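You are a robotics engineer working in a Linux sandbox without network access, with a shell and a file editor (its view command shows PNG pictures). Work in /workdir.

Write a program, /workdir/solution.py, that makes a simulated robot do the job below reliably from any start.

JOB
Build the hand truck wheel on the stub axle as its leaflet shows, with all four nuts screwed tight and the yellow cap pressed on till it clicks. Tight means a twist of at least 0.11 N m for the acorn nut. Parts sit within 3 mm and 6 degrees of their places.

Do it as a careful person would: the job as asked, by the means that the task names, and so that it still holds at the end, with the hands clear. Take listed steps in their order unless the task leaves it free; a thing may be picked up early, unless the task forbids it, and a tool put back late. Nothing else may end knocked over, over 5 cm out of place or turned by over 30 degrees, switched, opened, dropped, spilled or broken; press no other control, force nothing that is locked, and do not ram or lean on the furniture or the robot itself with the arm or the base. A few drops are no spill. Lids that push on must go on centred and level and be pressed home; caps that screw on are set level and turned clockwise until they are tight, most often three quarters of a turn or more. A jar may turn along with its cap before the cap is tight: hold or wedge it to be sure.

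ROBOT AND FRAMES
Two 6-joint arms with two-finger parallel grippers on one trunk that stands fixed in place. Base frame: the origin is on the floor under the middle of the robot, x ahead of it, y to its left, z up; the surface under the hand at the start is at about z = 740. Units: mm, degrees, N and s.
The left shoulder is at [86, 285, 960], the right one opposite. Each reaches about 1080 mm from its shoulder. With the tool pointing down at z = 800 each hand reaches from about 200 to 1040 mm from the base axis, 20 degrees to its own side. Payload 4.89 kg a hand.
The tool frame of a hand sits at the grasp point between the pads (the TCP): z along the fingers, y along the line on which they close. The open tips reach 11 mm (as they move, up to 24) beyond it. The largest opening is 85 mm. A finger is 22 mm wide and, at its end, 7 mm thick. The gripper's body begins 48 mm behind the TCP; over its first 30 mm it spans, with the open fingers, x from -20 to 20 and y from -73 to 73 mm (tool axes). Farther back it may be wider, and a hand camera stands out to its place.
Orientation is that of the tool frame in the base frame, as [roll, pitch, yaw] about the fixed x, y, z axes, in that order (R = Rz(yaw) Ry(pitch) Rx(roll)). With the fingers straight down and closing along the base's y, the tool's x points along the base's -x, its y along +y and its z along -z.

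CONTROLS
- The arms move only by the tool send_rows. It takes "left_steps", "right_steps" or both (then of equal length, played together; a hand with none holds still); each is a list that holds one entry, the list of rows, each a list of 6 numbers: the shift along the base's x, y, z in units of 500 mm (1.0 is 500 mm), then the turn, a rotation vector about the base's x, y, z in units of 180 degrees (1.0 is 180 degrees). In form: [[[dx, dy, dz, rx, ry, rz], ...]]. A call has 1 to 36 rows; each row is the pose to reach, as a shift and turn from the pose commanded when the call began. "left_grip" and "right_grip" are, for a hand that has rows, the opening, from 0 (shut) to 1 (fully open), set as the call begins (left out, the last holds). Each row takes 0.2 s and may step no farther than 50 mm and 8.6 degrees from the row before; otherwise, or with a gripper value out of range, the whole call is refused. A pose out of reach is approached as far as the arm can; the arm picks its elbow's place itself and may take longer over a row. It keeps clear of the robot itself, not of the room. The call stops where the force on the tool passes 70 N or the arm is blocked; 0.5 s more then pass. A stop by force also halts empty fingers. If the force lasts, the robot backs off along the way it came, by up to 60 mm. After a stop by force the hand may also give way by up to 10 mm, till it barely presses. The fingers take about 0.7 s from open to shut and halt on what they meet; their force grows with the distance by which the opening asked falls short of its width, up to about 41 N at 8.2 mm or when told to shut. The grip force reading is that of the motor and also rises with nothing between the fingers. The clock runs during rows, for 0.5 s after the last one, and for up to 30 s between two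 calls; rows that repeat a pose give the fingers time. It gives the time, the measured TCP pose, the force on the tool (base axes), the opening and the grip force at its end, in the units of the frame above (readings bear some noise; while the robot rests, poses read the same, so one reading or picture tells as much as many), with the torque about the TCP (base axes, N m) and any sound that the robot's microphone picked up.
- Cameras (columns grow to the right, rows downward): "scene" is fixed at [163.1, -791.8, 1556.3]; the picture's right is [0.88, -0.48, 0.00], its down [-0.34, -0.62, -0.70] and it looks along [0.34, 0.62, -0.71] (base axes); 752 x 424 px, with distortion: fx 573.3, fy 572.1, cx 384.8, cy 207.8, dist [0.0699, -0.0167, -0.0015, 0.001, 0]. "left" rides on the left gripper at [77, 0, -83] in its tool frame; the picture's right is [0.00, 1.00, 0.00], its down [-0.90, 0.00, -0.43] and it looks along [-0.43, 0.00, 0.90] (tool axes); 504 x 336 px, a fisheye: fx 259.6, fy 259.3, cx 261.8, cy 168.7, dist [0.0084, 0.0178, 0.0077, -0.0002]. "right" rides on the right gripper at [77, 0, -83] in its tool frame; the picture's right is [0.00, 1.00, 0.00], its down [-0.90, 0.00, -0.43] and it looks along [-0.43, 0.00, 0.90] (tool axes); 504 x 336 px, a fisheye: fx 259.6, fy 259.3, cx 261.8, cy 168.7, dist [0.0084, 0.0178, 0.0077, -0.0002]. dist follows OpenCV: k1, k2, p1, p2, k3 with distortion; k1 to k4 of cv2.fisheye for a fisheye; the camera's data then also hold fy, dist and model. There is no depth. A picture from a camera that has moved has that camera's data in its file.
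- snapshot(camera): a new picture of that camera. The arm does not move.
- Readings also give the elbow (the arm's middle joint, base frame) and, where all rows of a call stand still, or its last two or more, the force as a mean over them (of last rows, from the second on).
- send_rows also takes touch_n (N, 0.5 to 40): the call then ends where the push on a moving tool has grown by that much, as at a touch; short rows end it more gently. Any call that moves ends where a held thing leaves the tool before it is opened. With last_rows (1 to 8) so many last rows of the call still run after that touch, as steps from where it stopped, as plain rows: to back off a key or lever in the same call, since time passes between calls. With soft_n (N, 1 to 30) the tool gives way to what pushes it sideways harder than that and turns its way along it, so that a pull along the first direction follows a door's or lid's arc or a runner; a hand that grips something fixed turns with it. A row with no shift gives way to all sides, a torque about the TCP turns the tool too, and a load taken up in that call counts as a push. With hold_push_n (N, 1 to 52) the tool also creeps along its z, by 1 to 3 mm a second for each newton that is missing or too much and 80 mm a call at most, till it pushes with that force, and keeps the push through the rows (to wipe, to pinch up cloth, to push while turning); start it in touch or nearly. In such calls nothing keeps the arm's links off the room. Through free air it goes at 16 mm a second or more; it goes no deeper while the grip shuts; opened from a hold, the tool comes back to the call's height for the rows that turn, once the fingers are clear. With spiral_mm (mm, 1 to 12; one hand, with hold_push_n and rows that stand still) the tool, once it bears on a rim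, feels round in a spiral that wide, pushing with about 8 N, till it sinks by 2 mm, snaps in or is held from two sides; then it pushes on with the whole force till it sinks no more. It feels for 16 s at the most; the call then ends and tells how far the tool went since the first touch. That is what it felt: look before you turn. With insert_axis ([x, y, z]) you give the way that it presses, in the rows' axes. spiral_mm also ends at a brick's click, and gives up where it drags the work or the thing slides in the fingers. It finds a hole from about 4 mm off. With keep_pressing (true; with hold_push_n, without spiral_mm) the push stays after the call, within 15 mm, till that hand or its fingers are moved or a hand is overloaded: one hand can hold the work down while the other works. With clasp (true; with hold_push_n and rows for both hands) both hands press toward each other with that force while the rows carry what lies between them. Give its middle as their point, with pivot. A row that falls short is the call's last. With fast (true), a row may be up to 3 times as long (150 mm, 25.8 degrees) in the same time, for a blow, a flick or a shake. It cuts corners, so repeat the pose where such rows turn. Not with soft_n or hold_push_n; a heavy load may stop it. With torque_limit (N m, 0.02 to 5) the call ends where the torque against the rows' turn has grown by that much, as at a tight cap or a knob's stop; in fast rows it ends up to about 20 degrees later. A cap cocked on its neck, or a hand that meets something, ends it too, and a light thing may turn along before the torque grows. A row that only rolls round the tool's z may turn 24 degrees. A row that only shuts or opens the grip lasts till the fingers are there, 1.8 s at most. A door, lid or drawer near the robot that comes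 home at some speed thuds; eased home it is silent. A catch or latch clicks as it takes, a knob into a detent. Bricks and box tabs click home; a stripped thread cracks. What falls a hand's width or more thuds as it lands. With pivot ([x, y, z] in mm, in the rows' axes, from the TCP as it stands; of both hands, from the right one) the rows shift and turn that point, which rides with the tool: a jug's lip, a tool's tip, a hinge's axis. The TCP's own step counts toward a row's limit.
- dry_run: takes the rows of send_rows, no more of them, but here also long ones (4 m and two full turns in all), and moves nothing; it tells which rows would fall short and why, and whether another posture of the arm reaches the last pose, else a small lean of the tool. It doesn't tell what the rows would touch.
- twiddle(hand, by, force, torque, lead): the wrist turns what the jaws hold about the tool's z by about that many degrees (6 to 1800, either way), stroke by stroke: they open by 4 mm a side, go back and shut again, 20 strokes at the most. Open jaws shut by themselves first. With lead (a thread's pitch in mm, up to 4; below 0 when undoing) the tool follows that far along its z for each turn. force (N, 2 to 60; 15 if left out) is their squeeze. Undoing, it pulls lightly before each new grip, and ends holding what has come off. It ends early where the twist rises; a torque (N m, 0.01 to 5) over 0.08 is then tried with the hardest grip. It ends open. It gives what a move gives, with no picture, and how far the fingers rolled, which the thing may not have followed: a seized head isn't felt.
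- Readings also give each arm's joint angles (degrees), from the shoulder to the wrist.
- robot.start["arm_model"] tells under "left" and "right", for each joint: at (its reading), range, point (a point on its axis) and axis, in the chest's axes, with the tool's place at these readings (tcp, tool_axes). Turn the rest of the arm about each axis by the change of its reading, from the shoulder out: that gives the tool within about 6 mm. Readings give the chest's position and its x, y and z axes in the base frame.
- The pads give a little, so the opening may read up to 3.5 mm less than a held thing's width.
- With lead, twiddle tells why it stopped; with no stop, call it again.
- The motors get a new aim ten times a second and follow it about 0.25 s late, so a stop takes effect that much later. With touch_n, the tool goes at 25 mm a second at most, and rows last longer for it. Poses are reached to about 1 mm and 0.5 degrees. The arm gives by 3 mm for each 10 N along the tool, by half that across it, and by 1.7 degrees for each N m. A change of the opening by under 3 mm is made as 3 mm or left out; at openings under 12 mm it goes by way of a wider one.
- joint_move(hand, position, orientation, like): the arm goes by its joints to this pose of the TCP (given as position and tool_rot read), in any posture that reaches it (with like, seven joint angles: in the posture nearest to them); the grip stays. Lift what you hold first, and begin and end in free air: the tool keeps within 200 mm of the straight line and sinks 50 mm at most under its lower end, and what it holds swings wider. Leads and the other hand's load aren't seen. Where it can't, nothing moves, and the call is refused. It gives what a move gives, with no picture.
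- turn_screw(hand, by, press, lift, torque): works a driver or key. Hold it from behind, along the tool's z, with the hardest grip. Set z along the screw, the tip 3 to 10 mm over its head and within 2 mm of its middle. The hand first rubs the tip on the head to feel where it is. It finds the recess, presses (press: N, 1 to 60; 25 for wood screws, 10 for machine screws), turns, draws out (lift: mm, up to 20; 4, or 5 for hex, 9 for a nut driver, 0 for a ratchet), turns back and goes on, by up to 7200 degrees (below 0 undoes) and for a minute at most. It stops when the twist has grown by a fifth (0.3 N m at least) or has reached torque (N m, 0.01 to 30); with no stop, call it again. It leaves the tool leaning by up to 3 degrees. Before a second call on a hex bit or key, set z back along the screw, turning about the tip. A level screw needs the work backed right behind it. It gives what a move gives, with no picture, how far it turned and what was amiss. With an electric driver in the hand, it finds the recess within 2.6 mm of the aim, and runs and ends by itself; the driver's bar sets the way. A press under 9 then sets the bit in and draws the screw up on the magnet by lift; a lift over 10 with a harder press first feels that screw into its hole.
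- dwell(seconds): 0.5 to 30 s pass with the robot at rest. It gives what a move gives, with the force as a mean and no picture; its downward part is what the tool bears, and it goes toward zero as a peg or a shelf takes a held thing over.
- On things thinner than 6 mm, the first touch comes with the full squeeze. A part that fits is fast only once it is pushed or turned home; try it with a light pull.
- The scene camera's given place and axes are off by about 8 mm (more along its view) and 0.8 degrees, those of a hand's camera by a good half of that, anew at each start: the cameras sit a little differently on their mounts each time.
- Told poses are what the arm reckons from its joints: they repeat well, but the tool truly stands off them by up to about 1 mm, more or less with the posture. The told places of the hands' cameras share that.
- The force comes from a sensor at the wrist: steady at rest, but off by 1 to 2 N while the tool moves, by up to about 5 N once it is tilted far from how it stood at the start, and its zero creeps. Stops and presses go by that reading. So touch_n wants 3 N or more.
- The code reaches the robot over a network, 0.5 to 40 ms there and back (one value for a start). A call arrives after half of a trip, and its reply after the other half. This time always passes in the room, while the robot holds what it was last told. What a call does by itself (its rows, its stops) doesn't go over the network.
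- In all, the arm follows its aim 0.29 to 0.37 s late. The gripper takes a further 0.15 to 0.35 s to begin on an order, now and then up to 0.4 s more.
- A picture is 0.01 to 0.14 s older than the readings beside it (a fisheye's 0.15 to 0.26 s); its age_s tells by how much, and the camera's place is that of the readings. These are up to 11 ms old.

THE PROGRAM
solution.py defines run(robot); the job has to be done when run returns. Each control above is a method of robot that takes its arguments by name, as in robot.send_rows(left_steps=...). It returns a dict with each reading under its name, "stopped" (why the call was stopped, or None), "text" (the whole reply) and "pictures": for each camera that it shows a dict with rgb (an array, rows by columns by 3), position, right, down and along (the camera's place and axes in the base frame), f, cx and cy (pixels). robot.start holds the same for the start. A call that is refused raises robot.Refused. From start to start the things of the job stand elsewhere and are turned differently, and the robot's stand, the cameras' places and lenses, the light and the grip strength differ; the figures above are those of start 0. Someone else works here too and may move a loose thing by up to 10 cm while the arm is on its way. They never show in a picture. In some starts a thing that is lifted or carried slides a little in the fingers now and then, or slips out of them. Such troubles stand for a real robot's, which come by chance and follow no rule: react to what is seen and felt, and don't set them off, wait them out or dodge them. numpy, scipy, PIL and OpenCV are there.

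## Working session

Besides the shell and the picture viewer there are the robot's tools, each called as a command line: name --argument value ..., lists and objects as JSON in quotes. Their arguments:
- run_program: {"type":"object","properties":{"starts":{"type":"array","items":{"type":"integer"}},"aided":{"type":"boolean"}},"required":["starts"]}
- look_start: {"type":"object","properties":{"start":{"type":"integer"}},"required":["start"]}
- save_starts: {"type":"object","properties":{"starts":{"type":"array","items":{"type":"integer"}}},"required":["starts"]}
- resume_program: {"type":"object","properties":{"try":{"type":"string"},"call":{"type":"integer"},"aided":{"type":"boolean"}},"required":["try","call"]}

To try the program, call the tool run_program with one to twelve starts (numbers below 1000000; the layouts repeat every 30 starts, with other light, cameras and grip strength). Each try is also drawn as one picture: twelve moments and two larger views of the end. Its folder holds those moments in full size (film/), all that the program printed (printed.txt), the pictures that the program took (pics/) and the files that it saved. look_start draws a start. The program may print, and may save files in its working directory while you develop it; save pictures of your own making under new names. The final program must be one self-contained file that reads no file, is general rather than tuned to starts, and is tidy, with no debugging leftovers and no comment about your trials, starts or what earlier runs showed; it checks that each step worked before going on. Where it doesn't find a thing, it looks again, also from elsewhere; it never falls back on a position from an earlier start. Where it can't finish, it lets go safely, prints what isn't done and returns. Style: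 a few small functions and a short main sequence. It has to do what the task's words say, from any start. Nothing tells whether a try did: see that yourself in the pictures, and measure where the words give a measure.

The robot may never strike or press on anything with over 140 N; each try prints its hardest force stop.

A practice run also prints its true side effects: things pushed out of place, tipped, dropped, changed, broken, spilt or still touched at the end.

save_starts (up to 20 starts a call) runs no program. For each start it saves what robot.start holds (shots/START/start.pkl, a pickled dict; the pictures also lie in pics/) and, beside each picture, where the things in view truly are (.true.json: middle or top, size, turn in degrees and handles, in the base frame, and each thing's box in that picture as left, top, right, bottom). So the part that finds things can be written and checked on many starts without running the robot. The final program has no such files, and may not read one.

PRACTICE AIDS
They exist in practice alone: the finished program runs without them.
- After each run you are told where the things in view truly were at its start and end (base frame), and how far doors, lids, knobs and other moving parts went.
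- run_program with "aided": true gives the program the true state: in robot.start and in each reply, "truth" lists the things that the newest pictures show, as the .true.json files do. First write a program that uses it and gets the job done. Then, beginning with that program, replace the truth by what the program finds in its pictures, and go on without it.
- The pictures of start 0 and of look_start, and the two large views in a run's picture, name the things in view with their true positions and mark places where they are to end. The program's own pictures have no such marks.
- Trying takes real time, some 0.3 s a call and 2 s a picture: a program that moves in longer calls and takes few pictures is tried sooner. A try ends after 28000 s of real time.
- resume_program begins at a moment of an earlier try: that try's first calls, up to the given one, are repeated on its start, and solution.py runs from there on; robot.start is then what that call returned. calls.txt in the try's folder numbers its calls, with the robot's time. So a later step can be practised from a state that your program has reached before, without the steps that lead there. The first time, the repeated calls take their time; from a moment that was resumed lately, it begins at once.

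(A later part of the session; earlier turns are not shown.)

```bash
cd /workdir; cat src/c_view.py src/d_table.py
```

```text
# ---------------------------------------------------------------- seeing

class View:
    """A hand camera's picture. The mount is that camera's shift and turn from its told place."""

    def __init__(self, picture, mount, tcp, tool, gap):
        self.picture, self.mount = picture, mount
        self.rgb = cv2.GaussianBlur(picture['rgb'].astype(np.float32) / 255, (0, 0), .6)
        self.lab = cv2.cvtColor(self.rgb, cv2.COLOR_RGB2Lab)
        self.told = np.column_stack([picture[axis] for axis in ('right', 'down', 'along')])
        self.colours = colour_shares(self.rgb)
        fingers = [finger_slices(gap) * [1, side, 1] @ tool.T + tcp for side in (1, -1)]
        self.clear = self.outside(np.vstack(f[i:i + 2]) for f in fingers for i in range(4))

    def camera(self):
        return self.picture['position'] + self.told @ self.mount[:3], self.told @ turn(self.mount[3:])

    def pixels(self, points):
        eye, axes = self.camera()
        lens, ray = self.picture, (points - eye) @ axes
        off = np.hypot(ray[..., :1], ray[..., 1:2]) + 1e-9
        angle = np.arctan2(off, ray[..., 2:])
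        bent = angle * np.polyval([*lens['dist'][::-1], 1], angle ** 2)
        return ray[..., :2] * bent / off * [lens['f'], lens['fy']] + [lens['cx'], lens['cy']]

    def outside(self, solids, margin=0):
        """1 where the picture shows none of the convex solids, each given by its corners."""
        mask = np.ones(self.rgb.shape[:2], np.float32)
        for corners in solids:
            cv2.fillConvexPoly(mask, cv2.convexHull(np.int32(self.pixels(corners).clip(-999, 1500))), 0)
        return cv2.erode(mask, np.ones((2 * margin + 1,) * 2))

    def colour_share(self, part, foot, R):
        """How much of the part's outer edge, in that pose, has its colour."""
        points = contour(part.bodies, (self.camera()[0] - foot) @ R)[0]
        outer = points[np.hypot(*points[:, :2].T) > .8 * part.radius] * [*[1 - 1.2 / part.radius] * 2, 1]
        return sample(self.colours, self.pixels(outer[None] @ R.T + foot))[0, :, part.colour].mean()

    def edges(self, bodies, foot, R, offsets):
        """For each contour point: its weight, the edge strength at the offsets across it, and how
        far it moves that way as the part shifts and turns and as the camera shifts and turns."""
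        eye, axes = self.camera()
        points, runs = contour(bodies, (eye - foot) @ R)
        points = points @ R.T + foot
        at = self.pixels(points)
        slopes = self.pixels(points[:, None] + np.eye(3)) - at[:, None]
        run = np.einsum('ni,nij->nj', runs @ R.T, slopes)
        across = unit(run)[:, ::-1] * [1, -1]
        pull = np.einsum('nij,nj->ni', slopes, across)
        moves = np.hstack([pull, np.radians(np.cross(points - foot, pull)),
                           -pull @ axes, -np.radians(np.cross(points - eye, pull)) @ axes])
        line, half = at[:, None] + offsets[:, None] * across[:, None], max(.6, offsets[-1] / 10) * across[:, None]
        step = sample(self.lab, line + half) - sample(self.lab, line - half)
        weight = np.linalg.norm(run, axis=1) * (sample(self.clear, line[:, [0, -1]]).min(1) > .99)
        return weight, np.linalg.norm(step, axis=2) ** .5, moves


def colour_shares(rgb):
    """How red, blue, yellow, dark and grey each pixel is, judged against the table's wood."""
    r, g, b = np.moveaxis(rgb, -1, 0)
    wooden = (g > .7 * r) & (g < .95 * r) & (b > .55 * g) & (b < .86 * g) & (g > .2)
    wood = np.median(rgb[wooden], 0) if wooden.any() else np.array([.63, .54, .38])
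    r, g, b = np.moveaxis(np.log((rgb + .02) / (wood + .02)), -1, 0)

    def ramp(value, low, high):
        return np.clip((value - low) / (high - low), 0, 1)

    red, blue = ramp(r - g, .35, .6), cv2.dilate(ramp(b - r, .6, .9), np.ones((2, 2)))
    yellow = ramp(g - b, .17, .45) * (1 - red)
    dark = ramp(-g, .55, .9) * (1 - red) * (1 - blue) * (1 - yellow)
    grey = ramp(b - r, .12, .36) * (1 - blue) * (1 - ramp(-g, .7, 1.1))
    return np.dstack([red, blue, yellow, dark, grey]).astype(np.float32)


def sample(image, pixels):
    return cv2.remap(image, pixels.astype(np.float32), None, cv2.INTER_LINEAR)


def errors(shift, spin=(0, 0, 0), axes=np.eye(3)):
    """Rows of freedom for fit: likely shifts along and turns about the axes."""
    return np.kron(np.eye(2), axes.T) * np.array([*shift, *spin])[:, None]


def fit(views, bodies, foot, R, freedom, spans=(10, 6, 3, 2)):
    """Moves the bodies until their contours lie on the views' edges, searching spans pixels wide.

    Each row of freedom is one likely error: a shift and turn of the part, then of the camera's
    mount. Returns the pose, the contours' length in view and their mean edge strength."""
    freedom = np.array([[*row, *[0] * (12 - len(row))] for row in freedom if np.any(row)])
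    moved, random = np.zeros(len(freedom)), np.random.default_rng(0)
    for span in spans:
        offsets = np.linspace(-span, span, 41)
        weight, strength, moves = map(np.concatenate, zip(*(v.edges(bodies, foot, R, offsets) for v in views)))
        moves, share, prior = moves @ freedom.T, weight / (weight.sum() + 1e-9), np.eye(len(moved))
        strength -= strength.mean(1, keepdims=True) * .5

        def score(tries):
            index = np.clip(tries @ moves.T * (20 / span) + 20.5, 0, 40).astype(int)
            return strength[np.arange(len(share)), index] @ share

        best, spread = 0 * moved, np.linalg.inv(moves.T * share @ moves * len(moved) * 6 / span ** 2 + prior)
        for _ in range(4 if span > 3 else 0):
            tries = random.multivariate_normal(best, spread, 300, method='cholesky')
            elite = tries[np.argsort(score(tries) - .01 * ((moved + tries) ** 2).sum(1))[-25:]]
            best, spread = elite.mean(0), .8 * np.cov(elite.T) + .1 * spread
        for _ in range(12 if span <= 3 else 0):
            pull = np.maximum(strength, 0) ** 3 * np.exp(-(offsets - (moves @ best)[:, None]) ** 2 * 5 / span ** 2) + 1e-9
            trust = weight * pull.sum(1) ** .33 / 20
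            best = np.linalg.solve(moves.T * trust @ moves + prior, moves.T @ (trust * (pull @ offsets) / pull.sum(1)) - moved)
        moved, step = moved + best, best @ freedom
        foot, R = foot + step[:3], turn(step[3:6]) @ R
        views[0].mount += step[6:]
    return foot, R, weight.sum(), score(best[None])[0]


class Plan:
    """The views' colour shares laid on a level plane; what the hiding solids cover is left out."""
    CELL = 2.

    def __init__(self, views, middle, reach, hiding=()):
        x, y = (np.arange(-r, r + 1, self.CELL) for r in np.broadcast_to(reach, 2))
        self.points = middle + x[:, None, None] * X + y[:, None] * Y
        total, self.weight = 0, 0
        for view in views:
            pixels, rays = view.pixels(self.points), view.camera()[0] - self.points
            sharpness = (rays[..., 2] * 300 / (rays ** 2).sum(2)) ** 3
            weight = sample(view.clear * view.outside(hiding, 3), pixels) * sharpness
            total, self.weight = total + sample(view.colours, pixels) * weight[..., None], self.weight + weight
        self.seen = (self.weight > .02).astype(np.float32)
        self.colours = total / (self.weight[..., None] + 1e-9) * self.seen[..., None]

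    def spots(self, part):
        """(strength, point) for each patch of the part's colour and size, the strongest first."""
        outer = part.radius * 1.15 + 4
        offsets = np.arange(-int((outer + 8) / self.CELL), int((outer + 8) / self.CELL) + 1) * self.CELL
        distance = np.hypot(offsets, offsets[:, None])
        share = self.colours[..., part.colour]

        def mean(where, values=share):
            kernel = where / where.sum()
            return cv2.filter2D(values, -1, kernel) / np.maximum(cv2.filter2D(self.seen, -1, kernel), .6)

        strength = (mean((distance >= part.hole) & (distance <= part.radius * .93))
                    - 1.5 * mean((distance > outer) & (distance < outer + 8)))
        if part.hole:
            strength -= .5 * mean(distance < part.hole * .7, self.colours.sum(2) if part.studs else share)
        peaks = (strength > .18) & (strength == cv2.dilate(strength, np.uint8(distance < part.radius + 6)))
        return sorted(zip(strength[peaks], self.points[peaks]), key=lambda spot: -spot[0])

    def largest(self, mask, closing):
        """The points of the mask's largest patch, with gaps up to closing mm filled."""
        kernel = np.ones((int(closing / self.CELL) | 1,) * 2)
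        count, labels, stats, _ = cv2.connectedComponentsWithStats(cv2.morphologyEx(np.uint8(mask), cv2.MORPH_CLOSE, kernel))
        return self.points[labels == 1 + stats[1:, cv2.CC_STAT_AREA].argmax()] if count > 1 else np.zeros((0, 3))


def rests(part):
    """The ways that a part may lie, as (orientation, how much its tilt is in doubt)."""
    spins = (0, 30, 60) if part.studs else (0, 30) if part is PARTS['nut'] else (0,)
    tilts = [0, 90] if part.two_sided else [0, 90, 180]
    if part.radius > 1.3 * part.height:
        tilts += [20, 50]
    for slope in tilts:
        level = slope in (0, 180)
        ways = [0] if level else range(0, 180 if part.two_sided and slope == 90 else 360, 30 if slope == 90 else 60)
        for way, spin in product(ways, spins if level or not part.studs else spins[:1]):
            yield turn(Z, way) @ turn(Y, slope) @ turn(Z, spin), not level


def lowest(part, foot, R):
    """The height of the part's lowest point."""
    return foot[2] + min(R[2, 2], 0) * part.height - np.hypot(*R[:2, 2]) * part.radius


def shows_hole(views, foot, R):
    """Above 0 if the dark hole of a nut or cap shows where this pose has it, below 0 if it doesn't."""
    evidence = 0
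    for view in views:
        facing = max(unit(foot - view.camera()[0]) @ R[:, 2], 0)
        light = sample(view.lab, view.pixels(foot + np.array([[*arc(0, 0, 1.5, 1.5, range(0, 360, 90)),
            *arc(0, 0, 20, 20, range(0, 360, 30))]]) @ np.array([R[:, 0], R[:, 1]])))[0, :, 0]
        evidence += facing * np.clip(.65 - light[:4].min() / np.median(light[4:]), -.3, .3)
    return evidence


def measure(views, part, middle):
    """The best pose of the part near middle: (merit, mean edge strength, foot, R)."""
    spans = (16, 9, 5, 3, 2) if part.large else (9, 5, 3, 2)
    results = []
    for R, tilted in rests(part):
        freedom = [*errors((4, 4, 3)), [0, 0, 0, *(R[:, 2] * 10)]]
        if tilted:
            freedom += [[0, 0, 0, *(Z * 12)], [0, 0, 0, *(unit(np.cross(Z, R[:, 2])) * (3 if tilt(R) > 89 else 10))]]
        foot, R, length, mean = fit(views, part.bodies, middle - R[:, 2] * part.height / 2, R, freedom, spans)
        merit = mean * length ** .4 * (.92 if tilted else 1)
        if not part.two_sided and not part.large:
            merit *= 1 + shows_hole(views, foot, R)
        if lowest(part, foot, R) > TABLE - 6:
            results.append((merit, mean, foot, R))
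    return max(results, key=lambda result: result[0], default=(0, 0, middle, np.eye(3)))


def recognise(views, guesses):
    """The guess that fits best, with its pose: (kind, foot, R) or None."""
    results = [(*measure(views, PARTS[guess.kind], guess.at), guess.kind) for guess in guesses]
    _, sharpness, foot, R, kind = max(results, key=lambda result: result[0] * result[1], default=[0] * 5)
    if sharpness < 1.1:
        return None
    if tilt(R) < 7:
        R = turn(Z, heading(R[:, 0]))
    elif abs(tilt(R) - 90) < 10:
        R = turn(unit(np.cross(Z, R[:, 2])), 90 - tilt(R)) @ R
    sink = lowest(PARTS[kind], foot, R) - TABLE
    if abs(sink) < 6:
        spin = errors((2, 2, 0), (0, 0, 3))
        foot, R, *_ = fit(views, PARTS[kind].bodies, foot - sink * Z, R, spin, (5, 3, 2))
    return kind, foot, R


# ---------------------------------------------------------------- what stands on the table

def apart(a, b):
    return np.hypot(*np.subtract(a[:2], b[:2]))


@dataclass(eq=False)
class Thing:
    kind: str
    at: np.ndarray
    strength: float = 1.    # how clearly it showed
    pose: tuple = None      # known after a close look

    def overlaps(self, other):
        part, distance = PARTS[self.kind], apart(self.at, other.at)
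        return abs(distance - part.wall) < part.radius - part.wall + PARTS[other.kind].radius * .6


def posts_of(kind, at, top):
    """A part as upright posts (x, y, radius, top)."""
    part, (x, y, _) = PARTS[kind], at
    if part.wall:
        return [(x + dx, y + dy, 27, top) for dx, dy in arc(0, 0, part.wall, part.wall, range(0, 360, 15))]
    return [(x, y, max(part.radius, 12) + 1, top)]


def corners_of(post, base=TABLE):
    x, y, radius, top = post
    return np.array([(x + dx, y + dy, z) for dx, dy in arc(0, 0, radius, radius, range(0, 360, 30))
                     for z in np.linspace(base, top, 3)])


def top_at(posts, point, margin):
    """The height of what stands within margin of the point."""
    return max((post[3] for post in posts if apart(post, point) < post[2] + margin), default=TABLE)


class Table:
    """The axle's foot, the wheel built so far, the loose things and the other obstacles."""
    REACH = np.array([370., 540.])

    def __init__(self, axle):
        self.axle, self.wheel, self.wheel_yaw = axle, axle, 0.
        self.turned = 0.    # how far the nut in work has been screwed on
        self.things, self.mounted, self.leaflet, self.rests = [], [], [], []

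    def stud(self, index):
        return self.wheel + turn(Z, self.wheel_yaw) @ STUDS[index]

    def site(self, step):
        if step.stud is not None:
            return self.stud(step.stud) + step.seat * Z
        return (self.wheel if step.kind in ('tire', 'rim') else self.axle) + step.seat * Z

    def find_wheel(self, view, hidden=None):
        """Measures by all but a hidden stud how the wheel, which spins freely, stands; False if it can't."""
        def match(bodies, yaw, spans):
            return fit([view], bodies, self.site(HUB), turn(Z, yaw), errors((.6, .6, 0), (0, 0, 3)), spans)

        nuts = [step.stud for step in self.mounted if step.stud is not None]
        bare = [stud for i, stud in enumerate(PARTS['hub'].bodies[1:]) if i not in (*nuts, hidden)]
        bodies = bare + [SCREWED_NUTS[i] for i in nuts]
        foot, R, _, sharpness = max((match(bodies, self.wheel_yaw + change, (6, 3, 2)) for change in range(-40, 41, 5)),
                                    key=lambda result: result[3])
        if sharpness < 1.1:
            return False
        if bare:
            foot, R, *_ = match(bare, heading(R[:, 0]), (4, 3, 2))
        self.wheel, self.wheel_yaw = foot - HUB.seat * Z, heading(R[:, 0])
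        return True

    def find_leaflet(self, view):
        plan = Plan([view], self.axle + 300 * X, (170, 380))
        paper = plan.largest(plan.colours[..., GREY] > .6, 10)
        if len(paper) < 3000:
            raise Trouble('the leaflet is not in sight')
        ends = [paper[(paper[:, 0] + side * .4 * paper[:, 1]).argmin()] for side in (1, -1)]
        along = unit(ends[1] - ends[0])
        self.leaflet = [(*(foot + np.cross(along, Z) * depth)[:2], 14, TABLE + min(2 * depth + 10, 270))
                        for foot in np.linspace(ends[0] + 12 * along, ends[1] - 12 * along, 22)
                        for depth in range(12, 190, 22)]

    def is_false_nut(self, thing):
        """Whether what looks like a loose nut is the axle, a bolt, a stud or a nut on a stud."""
        tops = [self.axle + AXLE_HEIGHT * Z, *(self.axle + bolt + 14 * Z for bolt in BOLTS)]
        tops += [self.stud(index) + 92 * Z for index in range(4) if HUB in self.mounted]
        return thing.kind == 'nut' and any(apart(thing.at, top) < 9.5 and thing.at[2] < top[2] + 6 for top in tops)

    def wheel_posts(self):
        x, y, _ = self.axle
        posts = [(x, y, 8, TABLE + AXLE_HEIGHT), *((x + dx, y + dy, 8, TABLE + 13) for dx, dy, _ in BOLTS)]
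        posts += [(x + dx, y + dy, 13, TABLE + 8) for dx in range(-40, 41, 20) for dy in range(-60, 61, 20)]
        for step in self.mounted:
            top = TABLE + step.seat + PARTS[step.kind].height
            if step.kind == 'hub':
                posts += [(x, y, 63, top - 18), (x, y, 24, top - 7), *((*self.stud(i)[:2], 7, top) for i in range(4))]
            elif step.kind != 'rim':
                posts += posts_of(step.kind, self.site(step), top)
        return posts

    def loose_posts(self, sizes=(False, True), without=None):
        return [post for t in self.things if PARTS[t.kind].large in sizes and t is not without
                for post in posts_of(t.kind, t.at, TABLE + (54 if PARTS[t.kind].large else 24))]

    def posts(self, without=None):
        """All obstacles, or all but one thing and what it lies on."""
        posts = self.wheel_posts() + self.leaflet + self.loose_posts(without=without) + self.rests
        return np.array([post for post in posts if not (without and apart(post, without.at) < post[2] > 20)])

    def floor(self):
        """The height that clears any loose thing, wherever it may have been put."""
        return TABLE + (68 if self.loose_posts([True]) else 40)

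    def add(self, thing):
        """Lists the thing in place of others of its size that were thought to be there."""
        part = PARTS[thing.kind]
        self.things = [thing] + [other for other in self.things if PARTS[other.kind].large != part.large
                                 or apart(other.at, thing.at) > part.radius * .6 + 10]

    def note(self, views, middle, reach, large):
        """Replaces the large or the small things round middle by those that the views show."""
        middle = np.array([*middle[:2], TABLE + 11])
        hiding = self.wheel_posts() + self.leaflet + ([] if large else self.loose_posts([True]))
        plan = Plan(views, middle, reach + (130 if large else 30), [corners_of(post) for post in hiding])

        def covered(point):
            cell = np.round((point - plan.points[0, 0])[:2] / plan.CELL).astype(int)
            return (np.all(abs(point - middle)[:2] < reach) and (large or plan.seen[tuple(cell)])
                    and np.all(abs(point - self.axle)[:2] < self.REACH + 60 * large))

        self.things = [t for t in self.things if PARTS[t.kind].large != large or not covered(t.at)]
        found = [Thing(kind, point, strength) for kind, part in PARTS.items() if part.large == large
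                 for strength, point in plan.spots(part) if covered(point)]
        for thing in sorted(found, key=lambda t: -t.strength):
            if not any(other.overlaps(thing) for other in self.things if PARTS[other.kind].large >= large):
                self.things.append(thing)

    def spots(self, views, kind, middle, reach):
        """What may be this kind of part round middle, on the table or on top of something, the clearest first."""
        part, wheel = PARTS[kind], self.wheel_posts()
        below = wheel + self.rests + [post for t in self.things if PARTS[t.kind].large and t.kind not in twins(kind)
                                      for post in posts_of(t.kind, t.at, TABLE + 54)]
        hiding = [corners_of(post, top_at(wheel, post, -10)) for post in wheel
                  if post[2] < 20 and post[3] > TABLE + 8 and not part.large]
        low, high = min(part.height / 2, part.radius), max(part.height / 2, min(part.radius, 16)) + 8
        found, best = [], []
        for z in np.arange(TABLE + low, top_at(below, middle, reach + part.radius) + high, 6):
            plan = Plan(views, np.array([*middle[:2], z]), reach + part.radius * 1.2 + 12, hiding)
            found += [Thing(kind, point, strength) for strength, point in plan.spots(part)
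                      if apart(point, middle) < reach and z < top_at(below, point, part.radius) + high
                      and (part.large or z > top_at(wheel, point, -10) + low - 5)]
        for thing in sorted(found, key=lambda t: -t.strength):
            if all(np.linalg.norm(thing.at - other.at) > part.radius + 8 for other in best):
                best.append(thing)
        return [thing for thing in best if not self.is_false_nut(thing)]

    def free_spots(self, part, near):
        """Points of the table with room round the part and off the wheel's place, the nearest first."""
        grid = [self.axle + (dx, dy, 0) for dx in range(-210, 261, 25) for dy in range(-450, 451, 25)]
        posts = self.posts()
        return sorted((spot for spot in grid if apart(spot, self.axle) > WHEEL_ROOM + 10 + part.radius
                       and (np.hypot(*(posts[:, :2] - spot[:2]).T) - posts[:, 2]).min() > part.radius + 30),
                      key=lambda spot: apart(spot, near))
```

```bash
cd /workdir; cat src/e_arm.py src/f_cell.py
```

```text
# ---------------------------------------------------------------- the arms

@dataclass
class Hold:
    """A part's width and pose in the hand."""
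    kind: str
    width: float
    foot: np.ndarray
    R: np.ndarray
    feel: float = 0.            # how far above or below their aim the tips may find the floor
    next_grip: tuple = (0, 0)   # yaw and lean of the grip that follows if it is put down
    excess: float = 2.5         # by how much the fingers may halt early

    def tool_pose(self, foot, R):
        tool = R @ self.R.T
        return foot - tool @ self.foot, tool


def gaps(spheres, posts):
    """How far each sphere (x, y, z, radius) is beside and how far over each post."""
    beside = cdist(spheres[:, :2], posts[:, :2]) - posts[:, 2]
    return beside - spheres[:, 3:], spheres[:, 2:3] - spheres[:, 3:] - posts[:, 3]


def clearance(spheres, others):
    return (cdist(spheres[:, :3], others[:, :3]) - spheres[:, 3:] - others[:, 3]).min()


def hand_spheres(at, tool, gap, hold=None):
    """The fingers, the palm, the camera and what is held as rows of (x, y, z, radius)."""
    slices = finger_slices(gap)
    corners = np.vstack([*slices, *(slices[1:] + slices[:-1]) / 2])
    points = [corners * scale for scale in product((1, 0), (1, -1), (1,))]
    if hold:
        part = PARTS[hold.kind]
        shell = [(x, y, z) for r in (part.radius, part.radius / 2) for z in (0, part.height)
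                 for x, y in arc(0, 0, r, r, range(0, 360, 20))]
        points.append(shell @ hold.R.T + hold.foot)
    local = np.vstack([np.pad(np.vstack(points), [(0, 0), (0, 1)]),
                       (80, 0, -100, 32), *((0, 0, z, 42) for z in (-105, -145, -185))])
    return np.column_stack([local[:, :3] @ tool.T + at, local[:, 3]])


class Arm:
    """One arm; at and tool are the pose that it was last told to take."""
    ROLL, UPPER_ARM, FOREARM = 168, 425, 392

    def __init__(self, robot, side):
        self.robot, self.side, self.sign = robot, side, 1 if side == 'right' else -1
        self.base = np.array([60., -420. * self.sign, 960.])
        self.rest = np.array([450., -520. * self.sign, 1100.])
        self.other = self.spheres(self.rest, down(), 85) * [1, -1, 1, 1]
        self.reply, self.mount, self.hold, self.heard = robot.start, np.zeros(6), None, ''
        self.at, self.tool = self.measured()

    def read(self, name):
        return np.array(self.reply[f'{self.side}_{name}'], float)

    def measured(self):
        return self.read('position'), Rotation.from_euler('xyz', self.read('tool_rot'), degrees=True).as_matrix()

    def wrist(self, at, z):
        """The three wrist joints' places, the last one first, for a tool that points along z."""
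        last = at - 242 * z
        slant = np.degrees(np.arcsin(min(1, 134 / apart(last, self.base))))
        side = turn(Z, heading(last - self.base) - self.sign * slant) @ Y
        middle = last - 100 * unit(np.cross(z, side))
        return last, middle, middle - self.sign * 134 * side

    def roll(self, at, tool):
        """The last joint's angle."""
        last, middle, _ = self.wrist(at, tool[:, 2])
        return -heading((middle - last) @ tool)

    def limbs(self, at, tool):
        """Spheres along the upper arm, the forearm and the wrist."""
        last, middle, first = self.wrist(at, tool[:, 2])
        length, ahead = np.linalg.norm(first - self.base), unit(first - self.base)
        along = min((length ** 2 + self.UPPER_ARM ** 2 - self.FOREARM ** 2) / (2 * length), self.UPPER_ARM)
        elbow = self.base + along * ahead + (self.UPPER_ARM ** 2 - along ** 2) ** .5 * unit(Z - ahead[2] * ahead)
        points = [*np.linspace(self.base, elbow, 7) + middle - first, *np.linspace(elbow, first, 8), middle, last]
        return np.column_stack([points, [80, *[65] * 7, *[50] * 6, 65, 65, 65]])

    def spheres(self, at, tool, gap, hold=None):
        return np.vstack([hand_spheres(at, tool, gap, hold), self.limbs(at, tool)])

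    def reaches(self, at, tool, rise=80):
        """Whether the arm can take this pose, rise from it and open the hand without meeting the robot."""
        stretch = self.wrist(at, tool[:, 2])[2] - self.base
        if (np.linalg.norm(stretch) < 180 or np.linalg.norm(stretch + rise * Z * (stretch[2] > -40)) > 802
                or abs(self.roll(at, tool)) > self.ROLL):
            return False
        hand, limbs = hand_spheres(at, tool, 85), self.limbs(at, tool)
        return clearance(hand, limbs[:-2]) > 10 and clearance(np.vstack([hand, limbs]), self.other) > 25

    def rows(self, poses):
        """The poses as rows, whose turns go on past half a circle."""
        rows, last = [], np.zeros(3)
        for at, tool in poses:
            spin = turn_between(self.tool, tool)
            last = min(spin, spin - 360 * unit(spin), key=lambda way: np.linalg.norm(way - last))
            rows.append([*((at - self.at) / 500), *(last / 180)])
        return {f'{self.side}_steps': [rows]}

    def play(self, poses, step=45., twist=8.3, grip=None, **options):
        """Goes through the poses in rows of at most step and twist; False if it was stopped."""
        rows, (at, tool) = [], (self.at, self.tool)
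        for next_at, next_tool in poses:
            spin = turn_between(tool, next_tool)
            count = int(max(np.linalg.norm(next_at - at) / step, np.linalg.norm(spin) / twist) - .001) + 1
            rows += [(at + (next_at - at) * t, turn(spin, t) @ tool) for t in np.arange(1, count + 1) / count]
            at, tool = next_at, next_tool
        if grip is not None:
            options[f'{self.side}_grip'] = grip / 85
        for first in range(0, len(rows), 36):
            batch = rows[first:first + 36]
            self.reply = self.robot.send_rows(**self.rows(batch), **options)
            self.heard += str(self.reply.get('heard') or '')
            short = self.reply['stopped'] or 'out of reach' in self.reply['text']
            if 'touch_n' in options and 'changed by' in (self.reply['stopped'] or ''):
                self.at = np.array([*self.at[:2], self.read('position')[2]])
            else:
                self.at, self.tool = self.measured() if short or 'hold_push_n' in options else batch[-1]
            self.check_hold()
            if short:
                return False
        return True

    def check_hold(self):
        if self.hold and ('left the tool' in (self.reply['stopped'] or '')
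                          or self.read('finger_gap') < self.hold.width * .7):
            lost, self.hold = Thing(self.hold.kind, self.at + self.tool @ self.hold.foot), None
            raise Dropped(f'the {lost.kind} slipped out of the fingers', lost)

    def move(self, poses, **options):
        """Plays poses in free air."""
        if not self.play(poses, **options):
            raise Trouble(f'the {self.side} arm did not get through')
        at, tool = self.measured()
        if np.linalg.norm(at - self.at) > 2.5:      # it had given way to a push
            self.at, self.tool = at, tool
            self.play(poses[-1:])
        else:
            self.at, self.tool = (self.at + at) / 2, turn(turn_between(self.tool, tool), .5) @ self.tool

    def way(self, corner, at, tool, count):
        """Poses by way of a corner to a pose, such that the last joint keeps within its range."""
        stops, poses = np.array([self.at, corner, at]), []
        gone = np.cumsum([0, *np.linalg.norm(np.diff(stops, axis=0), axis=1) + 1e-6])
        rolls = np.linspace(self.roll(self.at, self.tool), self.roll(at, tool), count)
        for t, roll in zip(np.linspace(0, 1, count), rolls):
            point = np.array([np.interp(t * gone[-1], gone, values) for values in stops.T])
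            z = unit(self.tool[:, 2] * (1 - t) + tool[:, 2] * t)
            last, middle, _ = self.wrist(point, z)
            x = turn(z, roll) @ unit(middle - last)
            poses.append((point, np.column_stack([x, np.cross(z, x), z])))
        return poses

    def route(self, corner, at, tool, gap, posts, floor, step, twist):
        """That way, raised over the floor and the posts, and what it costs."""
        rough = self.way(corner, at, tool, 9)
        rows = max(max(np.linalg.norm(q - p) / step, np.linalg.norm(turn_between(R, S)) / twist)
                   for (p, R), (q, S) in zip(rough, rough[1:]))
        way, heights = self.way(corner, at, tool, int(rows * 8.4) + 2), []
        room = [np.maximum(*gaps(self.spheres(*pose, gap, self.hold), posts)).min(0) for pose in (way[0], way[-1])]
        margin = np.where(posts[:, 3] > TABLE + AXLE_HEIGHT, np.minimum(np.minimum(*room) - 4, 25), 25)
        for point, R in way:
            spheres = self.spheres(point, R, gap, self.hold)
            beside, over = gaps(spheres, posts)
            heights.append(point[2] + max((15 - over[beside < margin]).max(initial=0),
                                          floor - (spheres[:, 2] - spheres[:, 3]).min()))
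        poses = [(np.array([*point[:2], max(heights[max(i - 1, 0):i + 2])]), R) for i, (point, R) in enumerate(way)]
        length = np.linalg.norm(np.diff([self.at, *(point for point, _ in poses), at], axis=0), axis=1).sum()
        return length + 1000 * sum(not self.reaches(*pose, rise=0) for pose in poses), poses

    def travel(self, at, tool, posts=np.zeros((0, 4)), floor=TABLE, grip=None, hover=0):
        """Goes up, across and down to hover over a pose, straight or round a corner on the robot's side."""
        pace = dict(step=35, twist=8.3) if self.hold else dict(step=50, twist=20)
        near, far = sorted([self.at, over := at + hover * Z], key=lambda point: point[0])
        gap = max(self.read('finger_gap'), grip or 0)
        _, poses = min((self.route(corner, over, tool, gap, posts, floor, **pace)
                        for corner in (near, np.array([near[0], *far[1:]]))), key=lambda route: route[0])
        trial = [*poses[::len(poses) // 32 + 1], poses[-1], (at, tool)]
        if 'every row is in reach' not in self.robot.dry_run(**self.rows(trial))['text']:
            raise Unreachable(f'the {self.side} arm cannot get there')
        if grip is not None and poses[0][0][2] > self.at[2] + 5:
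            self.move(poses[:1])
        self.move([poses[0], *poses, poses[-1], (over, tool)], grip=grip, fast=not self.hold, **pace)

    def spin(self, degrees, twist=23.5, **options):
        """Rolls the hand; clockwise, seen from behind it, counts as more."""
        angles = np.linspace(0, degrees, int(abs(degrees) / twist) + 2)[1:]
        return self.play([(self.at, self.tool @ turn(Z, angle)) for angle in angles], twist=24, **options)

    def grip(self, opening):
        self.play([(self.at, self.tool)], grip=opening)
        return self.read('finger_gap')

    def lower(self, depth, touch, careful=()):
        """Goes down until a touch, gently near the careful depths and the end; returns how far it got."""
        start, levels = self.at, [0.]
        while levels[-1] < depth:
            gently = any(abs(levels[-1] + 3 - level) < 6 for level in (*careful, depth))
            levels.append(min(levels[-1] + (2 if gently else 5), depth))
        self.play([(start - level * Z, self.tool) for level in levels[1:] or levels], touch_n=touch)
        return start[2] - self.read('position')[2]

    def look(self):
        picture = self.robot.snapshot(camera=self.side)['pictures'][self.side]
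        return View(picture, self.mount, *self.measured(), self.read('finger_gap'))


# ---------------------------------------------------------------- finding and fetching parts

def grip_at(kind, foot, frame, lean, height, floor=TABLE - .5, feel=0., spin=None):
    """(tool point, tool, hold) for fingers that close along the frame's y and lean from its z, the
    low corner of their tips at a height over the foot and not under the floor. With a spin, the
    frame is that far from the way that the part's foot points as it lies."""
    part, tool = PARTS[kind], frame @ down(0, lean)
    width = part.height if spin in (90, 270) else part.width
    slack = (kind != 'washer') * np.array([np.clip(lean / 6, -5, 5), 0, 11 * abs(np.sin(np.radians(lean)))])
    tip = foot + frame @ (slack + [0, part.wall, height])
    tip[2] = max(tip[2], floor + 11 * abs(tool[2, 0]))
    at = tip - tool[:, 2] * tip_reach(width)
    hold = Hold(kind, width, (foot - at) @ tool, tool.T @ frame, feel)
    if spin is not None:
        hold.next_grip, hold.excess = (-spin, 25), 5.5
    return at, tool, hold


def grips(kind, foot, R):
    """Ways to grip a part as (detour, tool point, tool, hold); no detour means straight along its axis."""
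    part, floor = PARTS[kind], lowest(PARTS[kind], foot, R)
    if tilt(R) < 60:
        spins = range(0, 360, 90 if part.studs else 60 if kind == 'nut' else 15)
        if tilt(R) > 8 and not part.studs:
            spins = heading(R[2]), heading(R[2]) + 180
        for spin, lean in product(spins, (0, -15, 15, -30, 30, -45)):
            height = min(part.tips, 1.5) if lean and not part.large else part.tips
            yield abs(lean) / 2, *grip_at(kind, foot, R @ turn(Z, spin), lean, height)
    elif tilt(R) < 120:
        top = foot + R[:, 2] * part.height
        for (end, frame), lean in product([(foot, R), (top, R @ turn(X, 180))][:1 + part.two_sided], (-65, -55)):
            yield 1, *grip_at(kind, end, frame @ turn(Z, heading(frame[2])), lean, 2.5, floor + 1.5, 2.5)
        # Where it cannot be stood up from here, it is first laid down elsewhere.
        under = np.array([*(foot + top)[:2] / 2, floor])
        for spin, lean in product((0, 90, 180, 270), (0, -15, 15, -30, 30)):
            frame = turn(Z, heading(foot - top) + spin)
            yield 60 + spin % 180 / 3, *grip_at(kind, under, frame, lean, 4.5, feel=5.5, spin=spin)
    elif not part.large:
        # What is upside down is first laid on its side.
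        for frame in (turn(Z, yaw) @ turn(Y, -90) for yaw in range(0, 360, 30)):
            side = foot + R[:, 2] * part.height / 2 - frame[:, 2] * part.radius
            yield 1, *grip_at(kind, side, frame, -65, 2.5, floor + 1.5, 2.5, spin=0)


def cheapest(options):
    """The options whose first item, the cost, is finite, the cheapest first."""
    return sorted((option for option in options if option[0] < np.inf), key=lambda option: option[0])


class Cell:
    """The two arms at the table; one works while the other rests."""

    def __init__(self, robot):
        self.arms = self.right, self.left = Arm(robot, 'right'), Arm(robot, 'left')
        self.busy, self.table, self.lost = self.right, None, None
        self.setbacks, self.random = 0, np.random.default_rng(0)

    def go(self, arm, at, tool, grip=None, hover=0):
        around = (self.table.posts(), self.table.floor()) if self.table else ()
        for other in self.arms:
            if other is not arm and np.linalg.norm(other.at - other.rest) > 20:
                other.travel(other.rest, down(), *around)
        self.busy = arm
        arm.travel(at, tool, *around, grip=grip, hover=hover)

    def effort(self, arm, at, tool, gap, posts, least_room=-8):
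        """What speaks against a pose. After setbacks chance has a say, so that other poses get tried."""
        if not arm.reaches(at, tool):
            return np.inf
        spheres = arm.spheres(at, tool, gap)
        room, over_table = np.maximum(*gaps(spheres, posts)).min(), spheres[:, 2] - spheres[:, 3] - TABLE
        if room < least_room or np.any(over_table < np.where(spheres[:, 3], 8, -2)):
            return np.inf
        return (180 - tilt(tool) + 5 * max(15 - room, 0) + 15 * (arm is not self.busy)
                + abs(arm.roll(at, tool) - arm.roll(arm.at, arm.tool)) / 20
                + self.random.uniform(0, 10 * min(self.setbacks, 4)))

    def find_stand(self):
        for at in ([540, -130, 1060], [620, -330, 1060], [620, 100, 1060]):
            self.go(self.right, np.array(at, float), down(), 85)
            plan = Plan([self.right.look()], np.array([650, at[1], TABLE + 8]), (250, 330))
            plate = cv2.blur(plan.colours[..., BLUE], (int(140 / plan.CELL) + 1, int(100 / plan.CELL) + 1))
            if plate.max() > .6:
                return plan.points[plate > plate.max() - .02].mean(0) - 8 * Z
        raise Trouble('the stub axle is not in sight')

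    def calibrate(self, arm, doubt):
        """Fits the stand and the camera's mount to views from all round; returns the axle's foot."""
        aim, views, poses = self.table.axle + 8 * Z, [], []
        for yaw in range(-160, 180, 60):
            tools = [down(yaw, lean) for lean in (0, 20, -20)]
            options = [(aim - tool @ [-30, 0, 142], tool) for tool in tools]
            poses += cheapest((self.effort(arm, *pose, 85, self.table.posts()), *pose) for pose in options)[:1]
        for _, at, tool in sorted(poses, key=lambda pose: arm.roll(*pose[1:])):
            with suppress(Unreachable):
                self.go(arm, at, tool, 85)
                views.append(arm.look())
        arm.mount[:] = 0
        freedom = np.diag([doubt, doubt, 0, 0, 0, 1, 4, 4, 4, .5, .5, .5])
        foot, _, _, sharpness = fit(views, STAND, self.table.axle, np.eye(3), freedom, (20, 12, 8, 5, 3, 3, 2, 2))
        if sharpness < 1.35:
            raise Trouble('the stub axle does not show clearly')
        return foot

    def overview(self):
        views = []
        for (arm, dy), (dx, lean) in product([(self.left, 330), (self.right, -330), (self.right, 0)], [(-72, -12), (90, 10)]):
            shift = self.random.uniform(-40, 40) * (self.setbacks > 0)
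            with suppress(Unreachable):
                self.go(arm, self.table.axle + [dx, dy + shift, 300], down(shift / 2, lean), 85)
                views.append(arm.look())
        return views

    def list_things(self, views):
        for large in (True, False):
            self.table.note(views, self.table.axle, self.table.REACH, large)

    def survey(self):
        """Finds the axle, the leaflet and the parts."""
        table = self.table = Table(self.find_stand())
        views = self.overview()
        table.find_leaflet(views[-1])
        table.axle = table.wheel = self.calibrate(self.right, 6)
        self.calibrate(self.left, .5)
        table.find_leaflet(views[-1])
        self.list_things(views)
        table.rests = [(*thing.at[:2], 25, TABLE + 14) for thing in table.things if thing.kind == 'washer']
        return True

    def look_at(self, point, distance):
        """Two views of the point, a quarter turn apart."""
        options, posts = [], self.table.posts()
        for arm, yaw, lean, away, quarter in product(self.arms, range(0, 360, 45), (0, -20, 20, -40, 40),
                                                     (distance, distance + 50), (90, -90)):
            tool = down(yaw, lean)
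            at, other = point - away * tool[:, 2], tool @ turn(Z, quarter)
            if arm.reaches(at, tool) and abs(arm.roll(at, tool) + quarter) < arm.ROLL:
                cost = self.effort(arm, at, tool, 85, posts) + self.effort(arm, at, other, 85, posts)
                options.append((cost + 40 * (arm is self.left) + away, arm, at, tool, quarter))
        for _, arm, at, tool, quarter in cheapest(options)[:30]:
            with suppress(Unreachable):
                self.go(arm, at, tool, 85)
                first = arm.look()
                arm.spin(quarter)
                return [first, arm.look()]
        raise Trouble('there is no room to look at a part')

    def examine(self, thing, kind):
        """Looks closely at a listed thing and its neighbours; returns it if it is of this kind or a twin."""
        part = PARTS[kind]
        views = self.look_at(thing.at, 62 + .9 * part.radius)
        self.table.things.remove(thing)
        if part.large:
            self.table.note(views, thing.at, 160, True)
        self.table.note(views, thing.at, 120, False)
        guesses = [guess for twin in twins(kind)
                   for guess in self.table.spots(views, twin, thing.at, 25 + part.radius / 3)[:1]]
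        if result := recognise(views, guesses):
            kind, foot, R = result
            found = Thing(kind, foot + R[:, 2] * PARTS[kind].height / 2, pose=(foot, R))
            if not self.table.is_false_nut(found):
                self.table.add(found)
                return found

    def look_for_lost(self):
        """Lists what may be the dropped part, on the table or on top of something."""
        lost, self.lost, part = self.lost, None, PARTS[self.lost.kind]
        views = self.look_at(np.array([*lost.at[:2], TABLE + 40]), 150)
        self.table.note(views, lost.at, 200, part.large)
        known = [thing.at for thing in self.table.things if thing.kind in twins(lost.kind)]
        self.table.things += [spot for spot in self.table.spots(views, lost.kind, lost.at, 130)
                              if all(apart(spot.at, at) > 20 for at in known)][:3]

    def doubt(self, thing, kind):
        """What speaks against looking at the thing for this kind; other colours count after setbacks only."""
        if thing.kind in twins(kind):
            in_the_way = apart(thing.at, self.table.axle) < WHEEL_ROOM
            return (apart(thing.at, self.busy.at) / 2000 + .3 * (thing.kind != kind) - .3 * in_the_way
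                    - min(thing.strength, .75))
        alike = PARTS[thing.kind].large == PARTS[kind].large
        return self.random.uniform(1, 2) - thing.strength if alike and self.setbacks > 1 else np.inf

    def find(self, kind):
        """A loose part of this kind, with its pose."""
        if self.lost:
            self.look_for_lost()
        tried = [self.table.site(step) + PARTS[step.kind].height / 2 * Z for step in self.table.mounted
                 if step.kind in twins(kind)]
        for _ in range(8):
            likely = cheapest((self.doubt(thing, kind), thing) for thing in self.table.things
                              if all(np.linalg.norm(thing.at - at) > 20 for at in tried))
            if not likely:
                break
            tried.append(likely[0][1].at)
            found = self.examine(likely[0][1], kind)
            if found and found.kind == kind:
                return found
        self.list_things(self.overview())
        if self.setbacks % 2:
            self.lost = Thing(kind, self.table.axle + [60, 0, 0] @ turn(Z, self.random.uniform(0, 360)))
        raise Trouble(f'no {kind} found')

    def places(self, arm, hold, near):
        """Tool poses that set the held part on a free spot where the right hand gets at it well."""
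        part, posts = PARTS[hold.kind], self.table.posts()
        spots = [spot for spot in self.table.free_spots(part, near) if 380 < apart(spot, self.right.base) < 840]
        for first in range(0, len(spots), 12):
            options = []
            for spot, yaw in product(spots[first:first + 12], range(0, 360, 30)):
                at, tool = hold.tool_pose(spot, turn(Z, yaw))
                if (cost := self.effort(arm, at + 5 * Z, tool, hold.width + 14, posts, 8)) < np.inf:
                    again = grip_at(hold.kind, spot, turn(Z, yaw + hold.next_grip[0]), hold.next_grip[1], max(part.tips, 2))
                    cost += self.effort(self.right, *again[:2], part.width + 40, posts)
                    options.append((cost + apart(spot, near) / 10, at, tool))
            yield from (option[1:] for option in cheapest(options)[:4])

    def take(self, thing, aside=False):
        """Picks the thing up. True if the right hand now holds it ready to be mounted; otherwise it
        has been stood upright on a free spot."""
        part, posts, options = PARTS[thing.kind], self.table.posts(without=thing), []
        thing.strength = 0.
        for arm, (detour, at, tool, hold), spare in product(self.arms, grips(thing.kind, *thing.pose), (19, 11)):
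            ready, opening = arm is self.right and not detour and not aside, hold.width + spare + 6 * bool(part.wall)
            cost = self.effort(arm, at, tool, opening, posts) + 50 * (not ready) + detour - spare
            options.append((cost, arm, at, tool, hold, opening, ready))
        for _, arm, at, tool, hold, opening, ready in cheapest(options)[:30]:
            if ready or next(self.places(arm, hold, thing.at), None):
                with suppress(Unreachable):
                    self.go(arm, at, tool, opening, hover=25)
                    break
        else:
            raise Trouble(f'there is no way to grip the {thing.kind}')
        if arm.lower(25 + hold.feel, 6) < 21 - hold.feel:
            raise Trouble(f'the fingers met something over the {thing.kind}')
        if not -4 < arm.grip(0) - hold.width < hold.excess:
            arm.grip(opening)
            raise Trouble(f'the fingers missed the {thing.kind}')
        hold.foot += (at - arm.read('position'))[2] * tool[2]
        arm.hold = hold
        self.table.things.remove(thing)
        if not ready:
            self.put_down(arm)
        return ready

    def put_down(self, arm):
        for at, tool in self.places(arm, arm.hold, arm.at):
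            with suppress(Unreachable):
                self.go(arm, at, tool, hover=14)
                return self.let_go(arm, 16)
        raise Trouble(f'there is no room for the {arm.hold.kind}')

    def let_go(self, arm, depth):
        """Lowers what the hand holds until it rests, and opens the fingers."""
        arm.lower(depth, 4)
        hold, arm.hold, part = arm.hold, None, PARTS[arm.hold.kind]
        arm.grip(hold.width + 14)
        self.table.add(Thing(hold.kind, arm.at + arm.tool @ (hold.foot + hold.R[:, 2] * part.height / 2)))

    def recover(self, trouble):
        """Empties the hand after a setback."""
        print(trouble.args[0])
        self.setbacks, arm = self.setbacks + 1, self.busy
        if isinstance(trouble, Dropped):
            self.lost = trouble.args[1]
            arm.grip(PARTS[self.lost.kind].width + 10)
        try:
            if arm.hold and self.setbacks % 4:
                self.put_down(arm)
            elif arm.hold:
                self.let_go(arm, 170)
        except Trouble as further:
            self.recover(further)

    def persist(self, action, *arguments, attempts=14):
        """Repeats the action until it reports success; False if it never does."""
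        self.setbacks = 0
        for _ in range(attempts):
            try:
                if action(*arguments):
                    return True
            except Trouble as trouble:
                self.recover(trouble)
        return False
```

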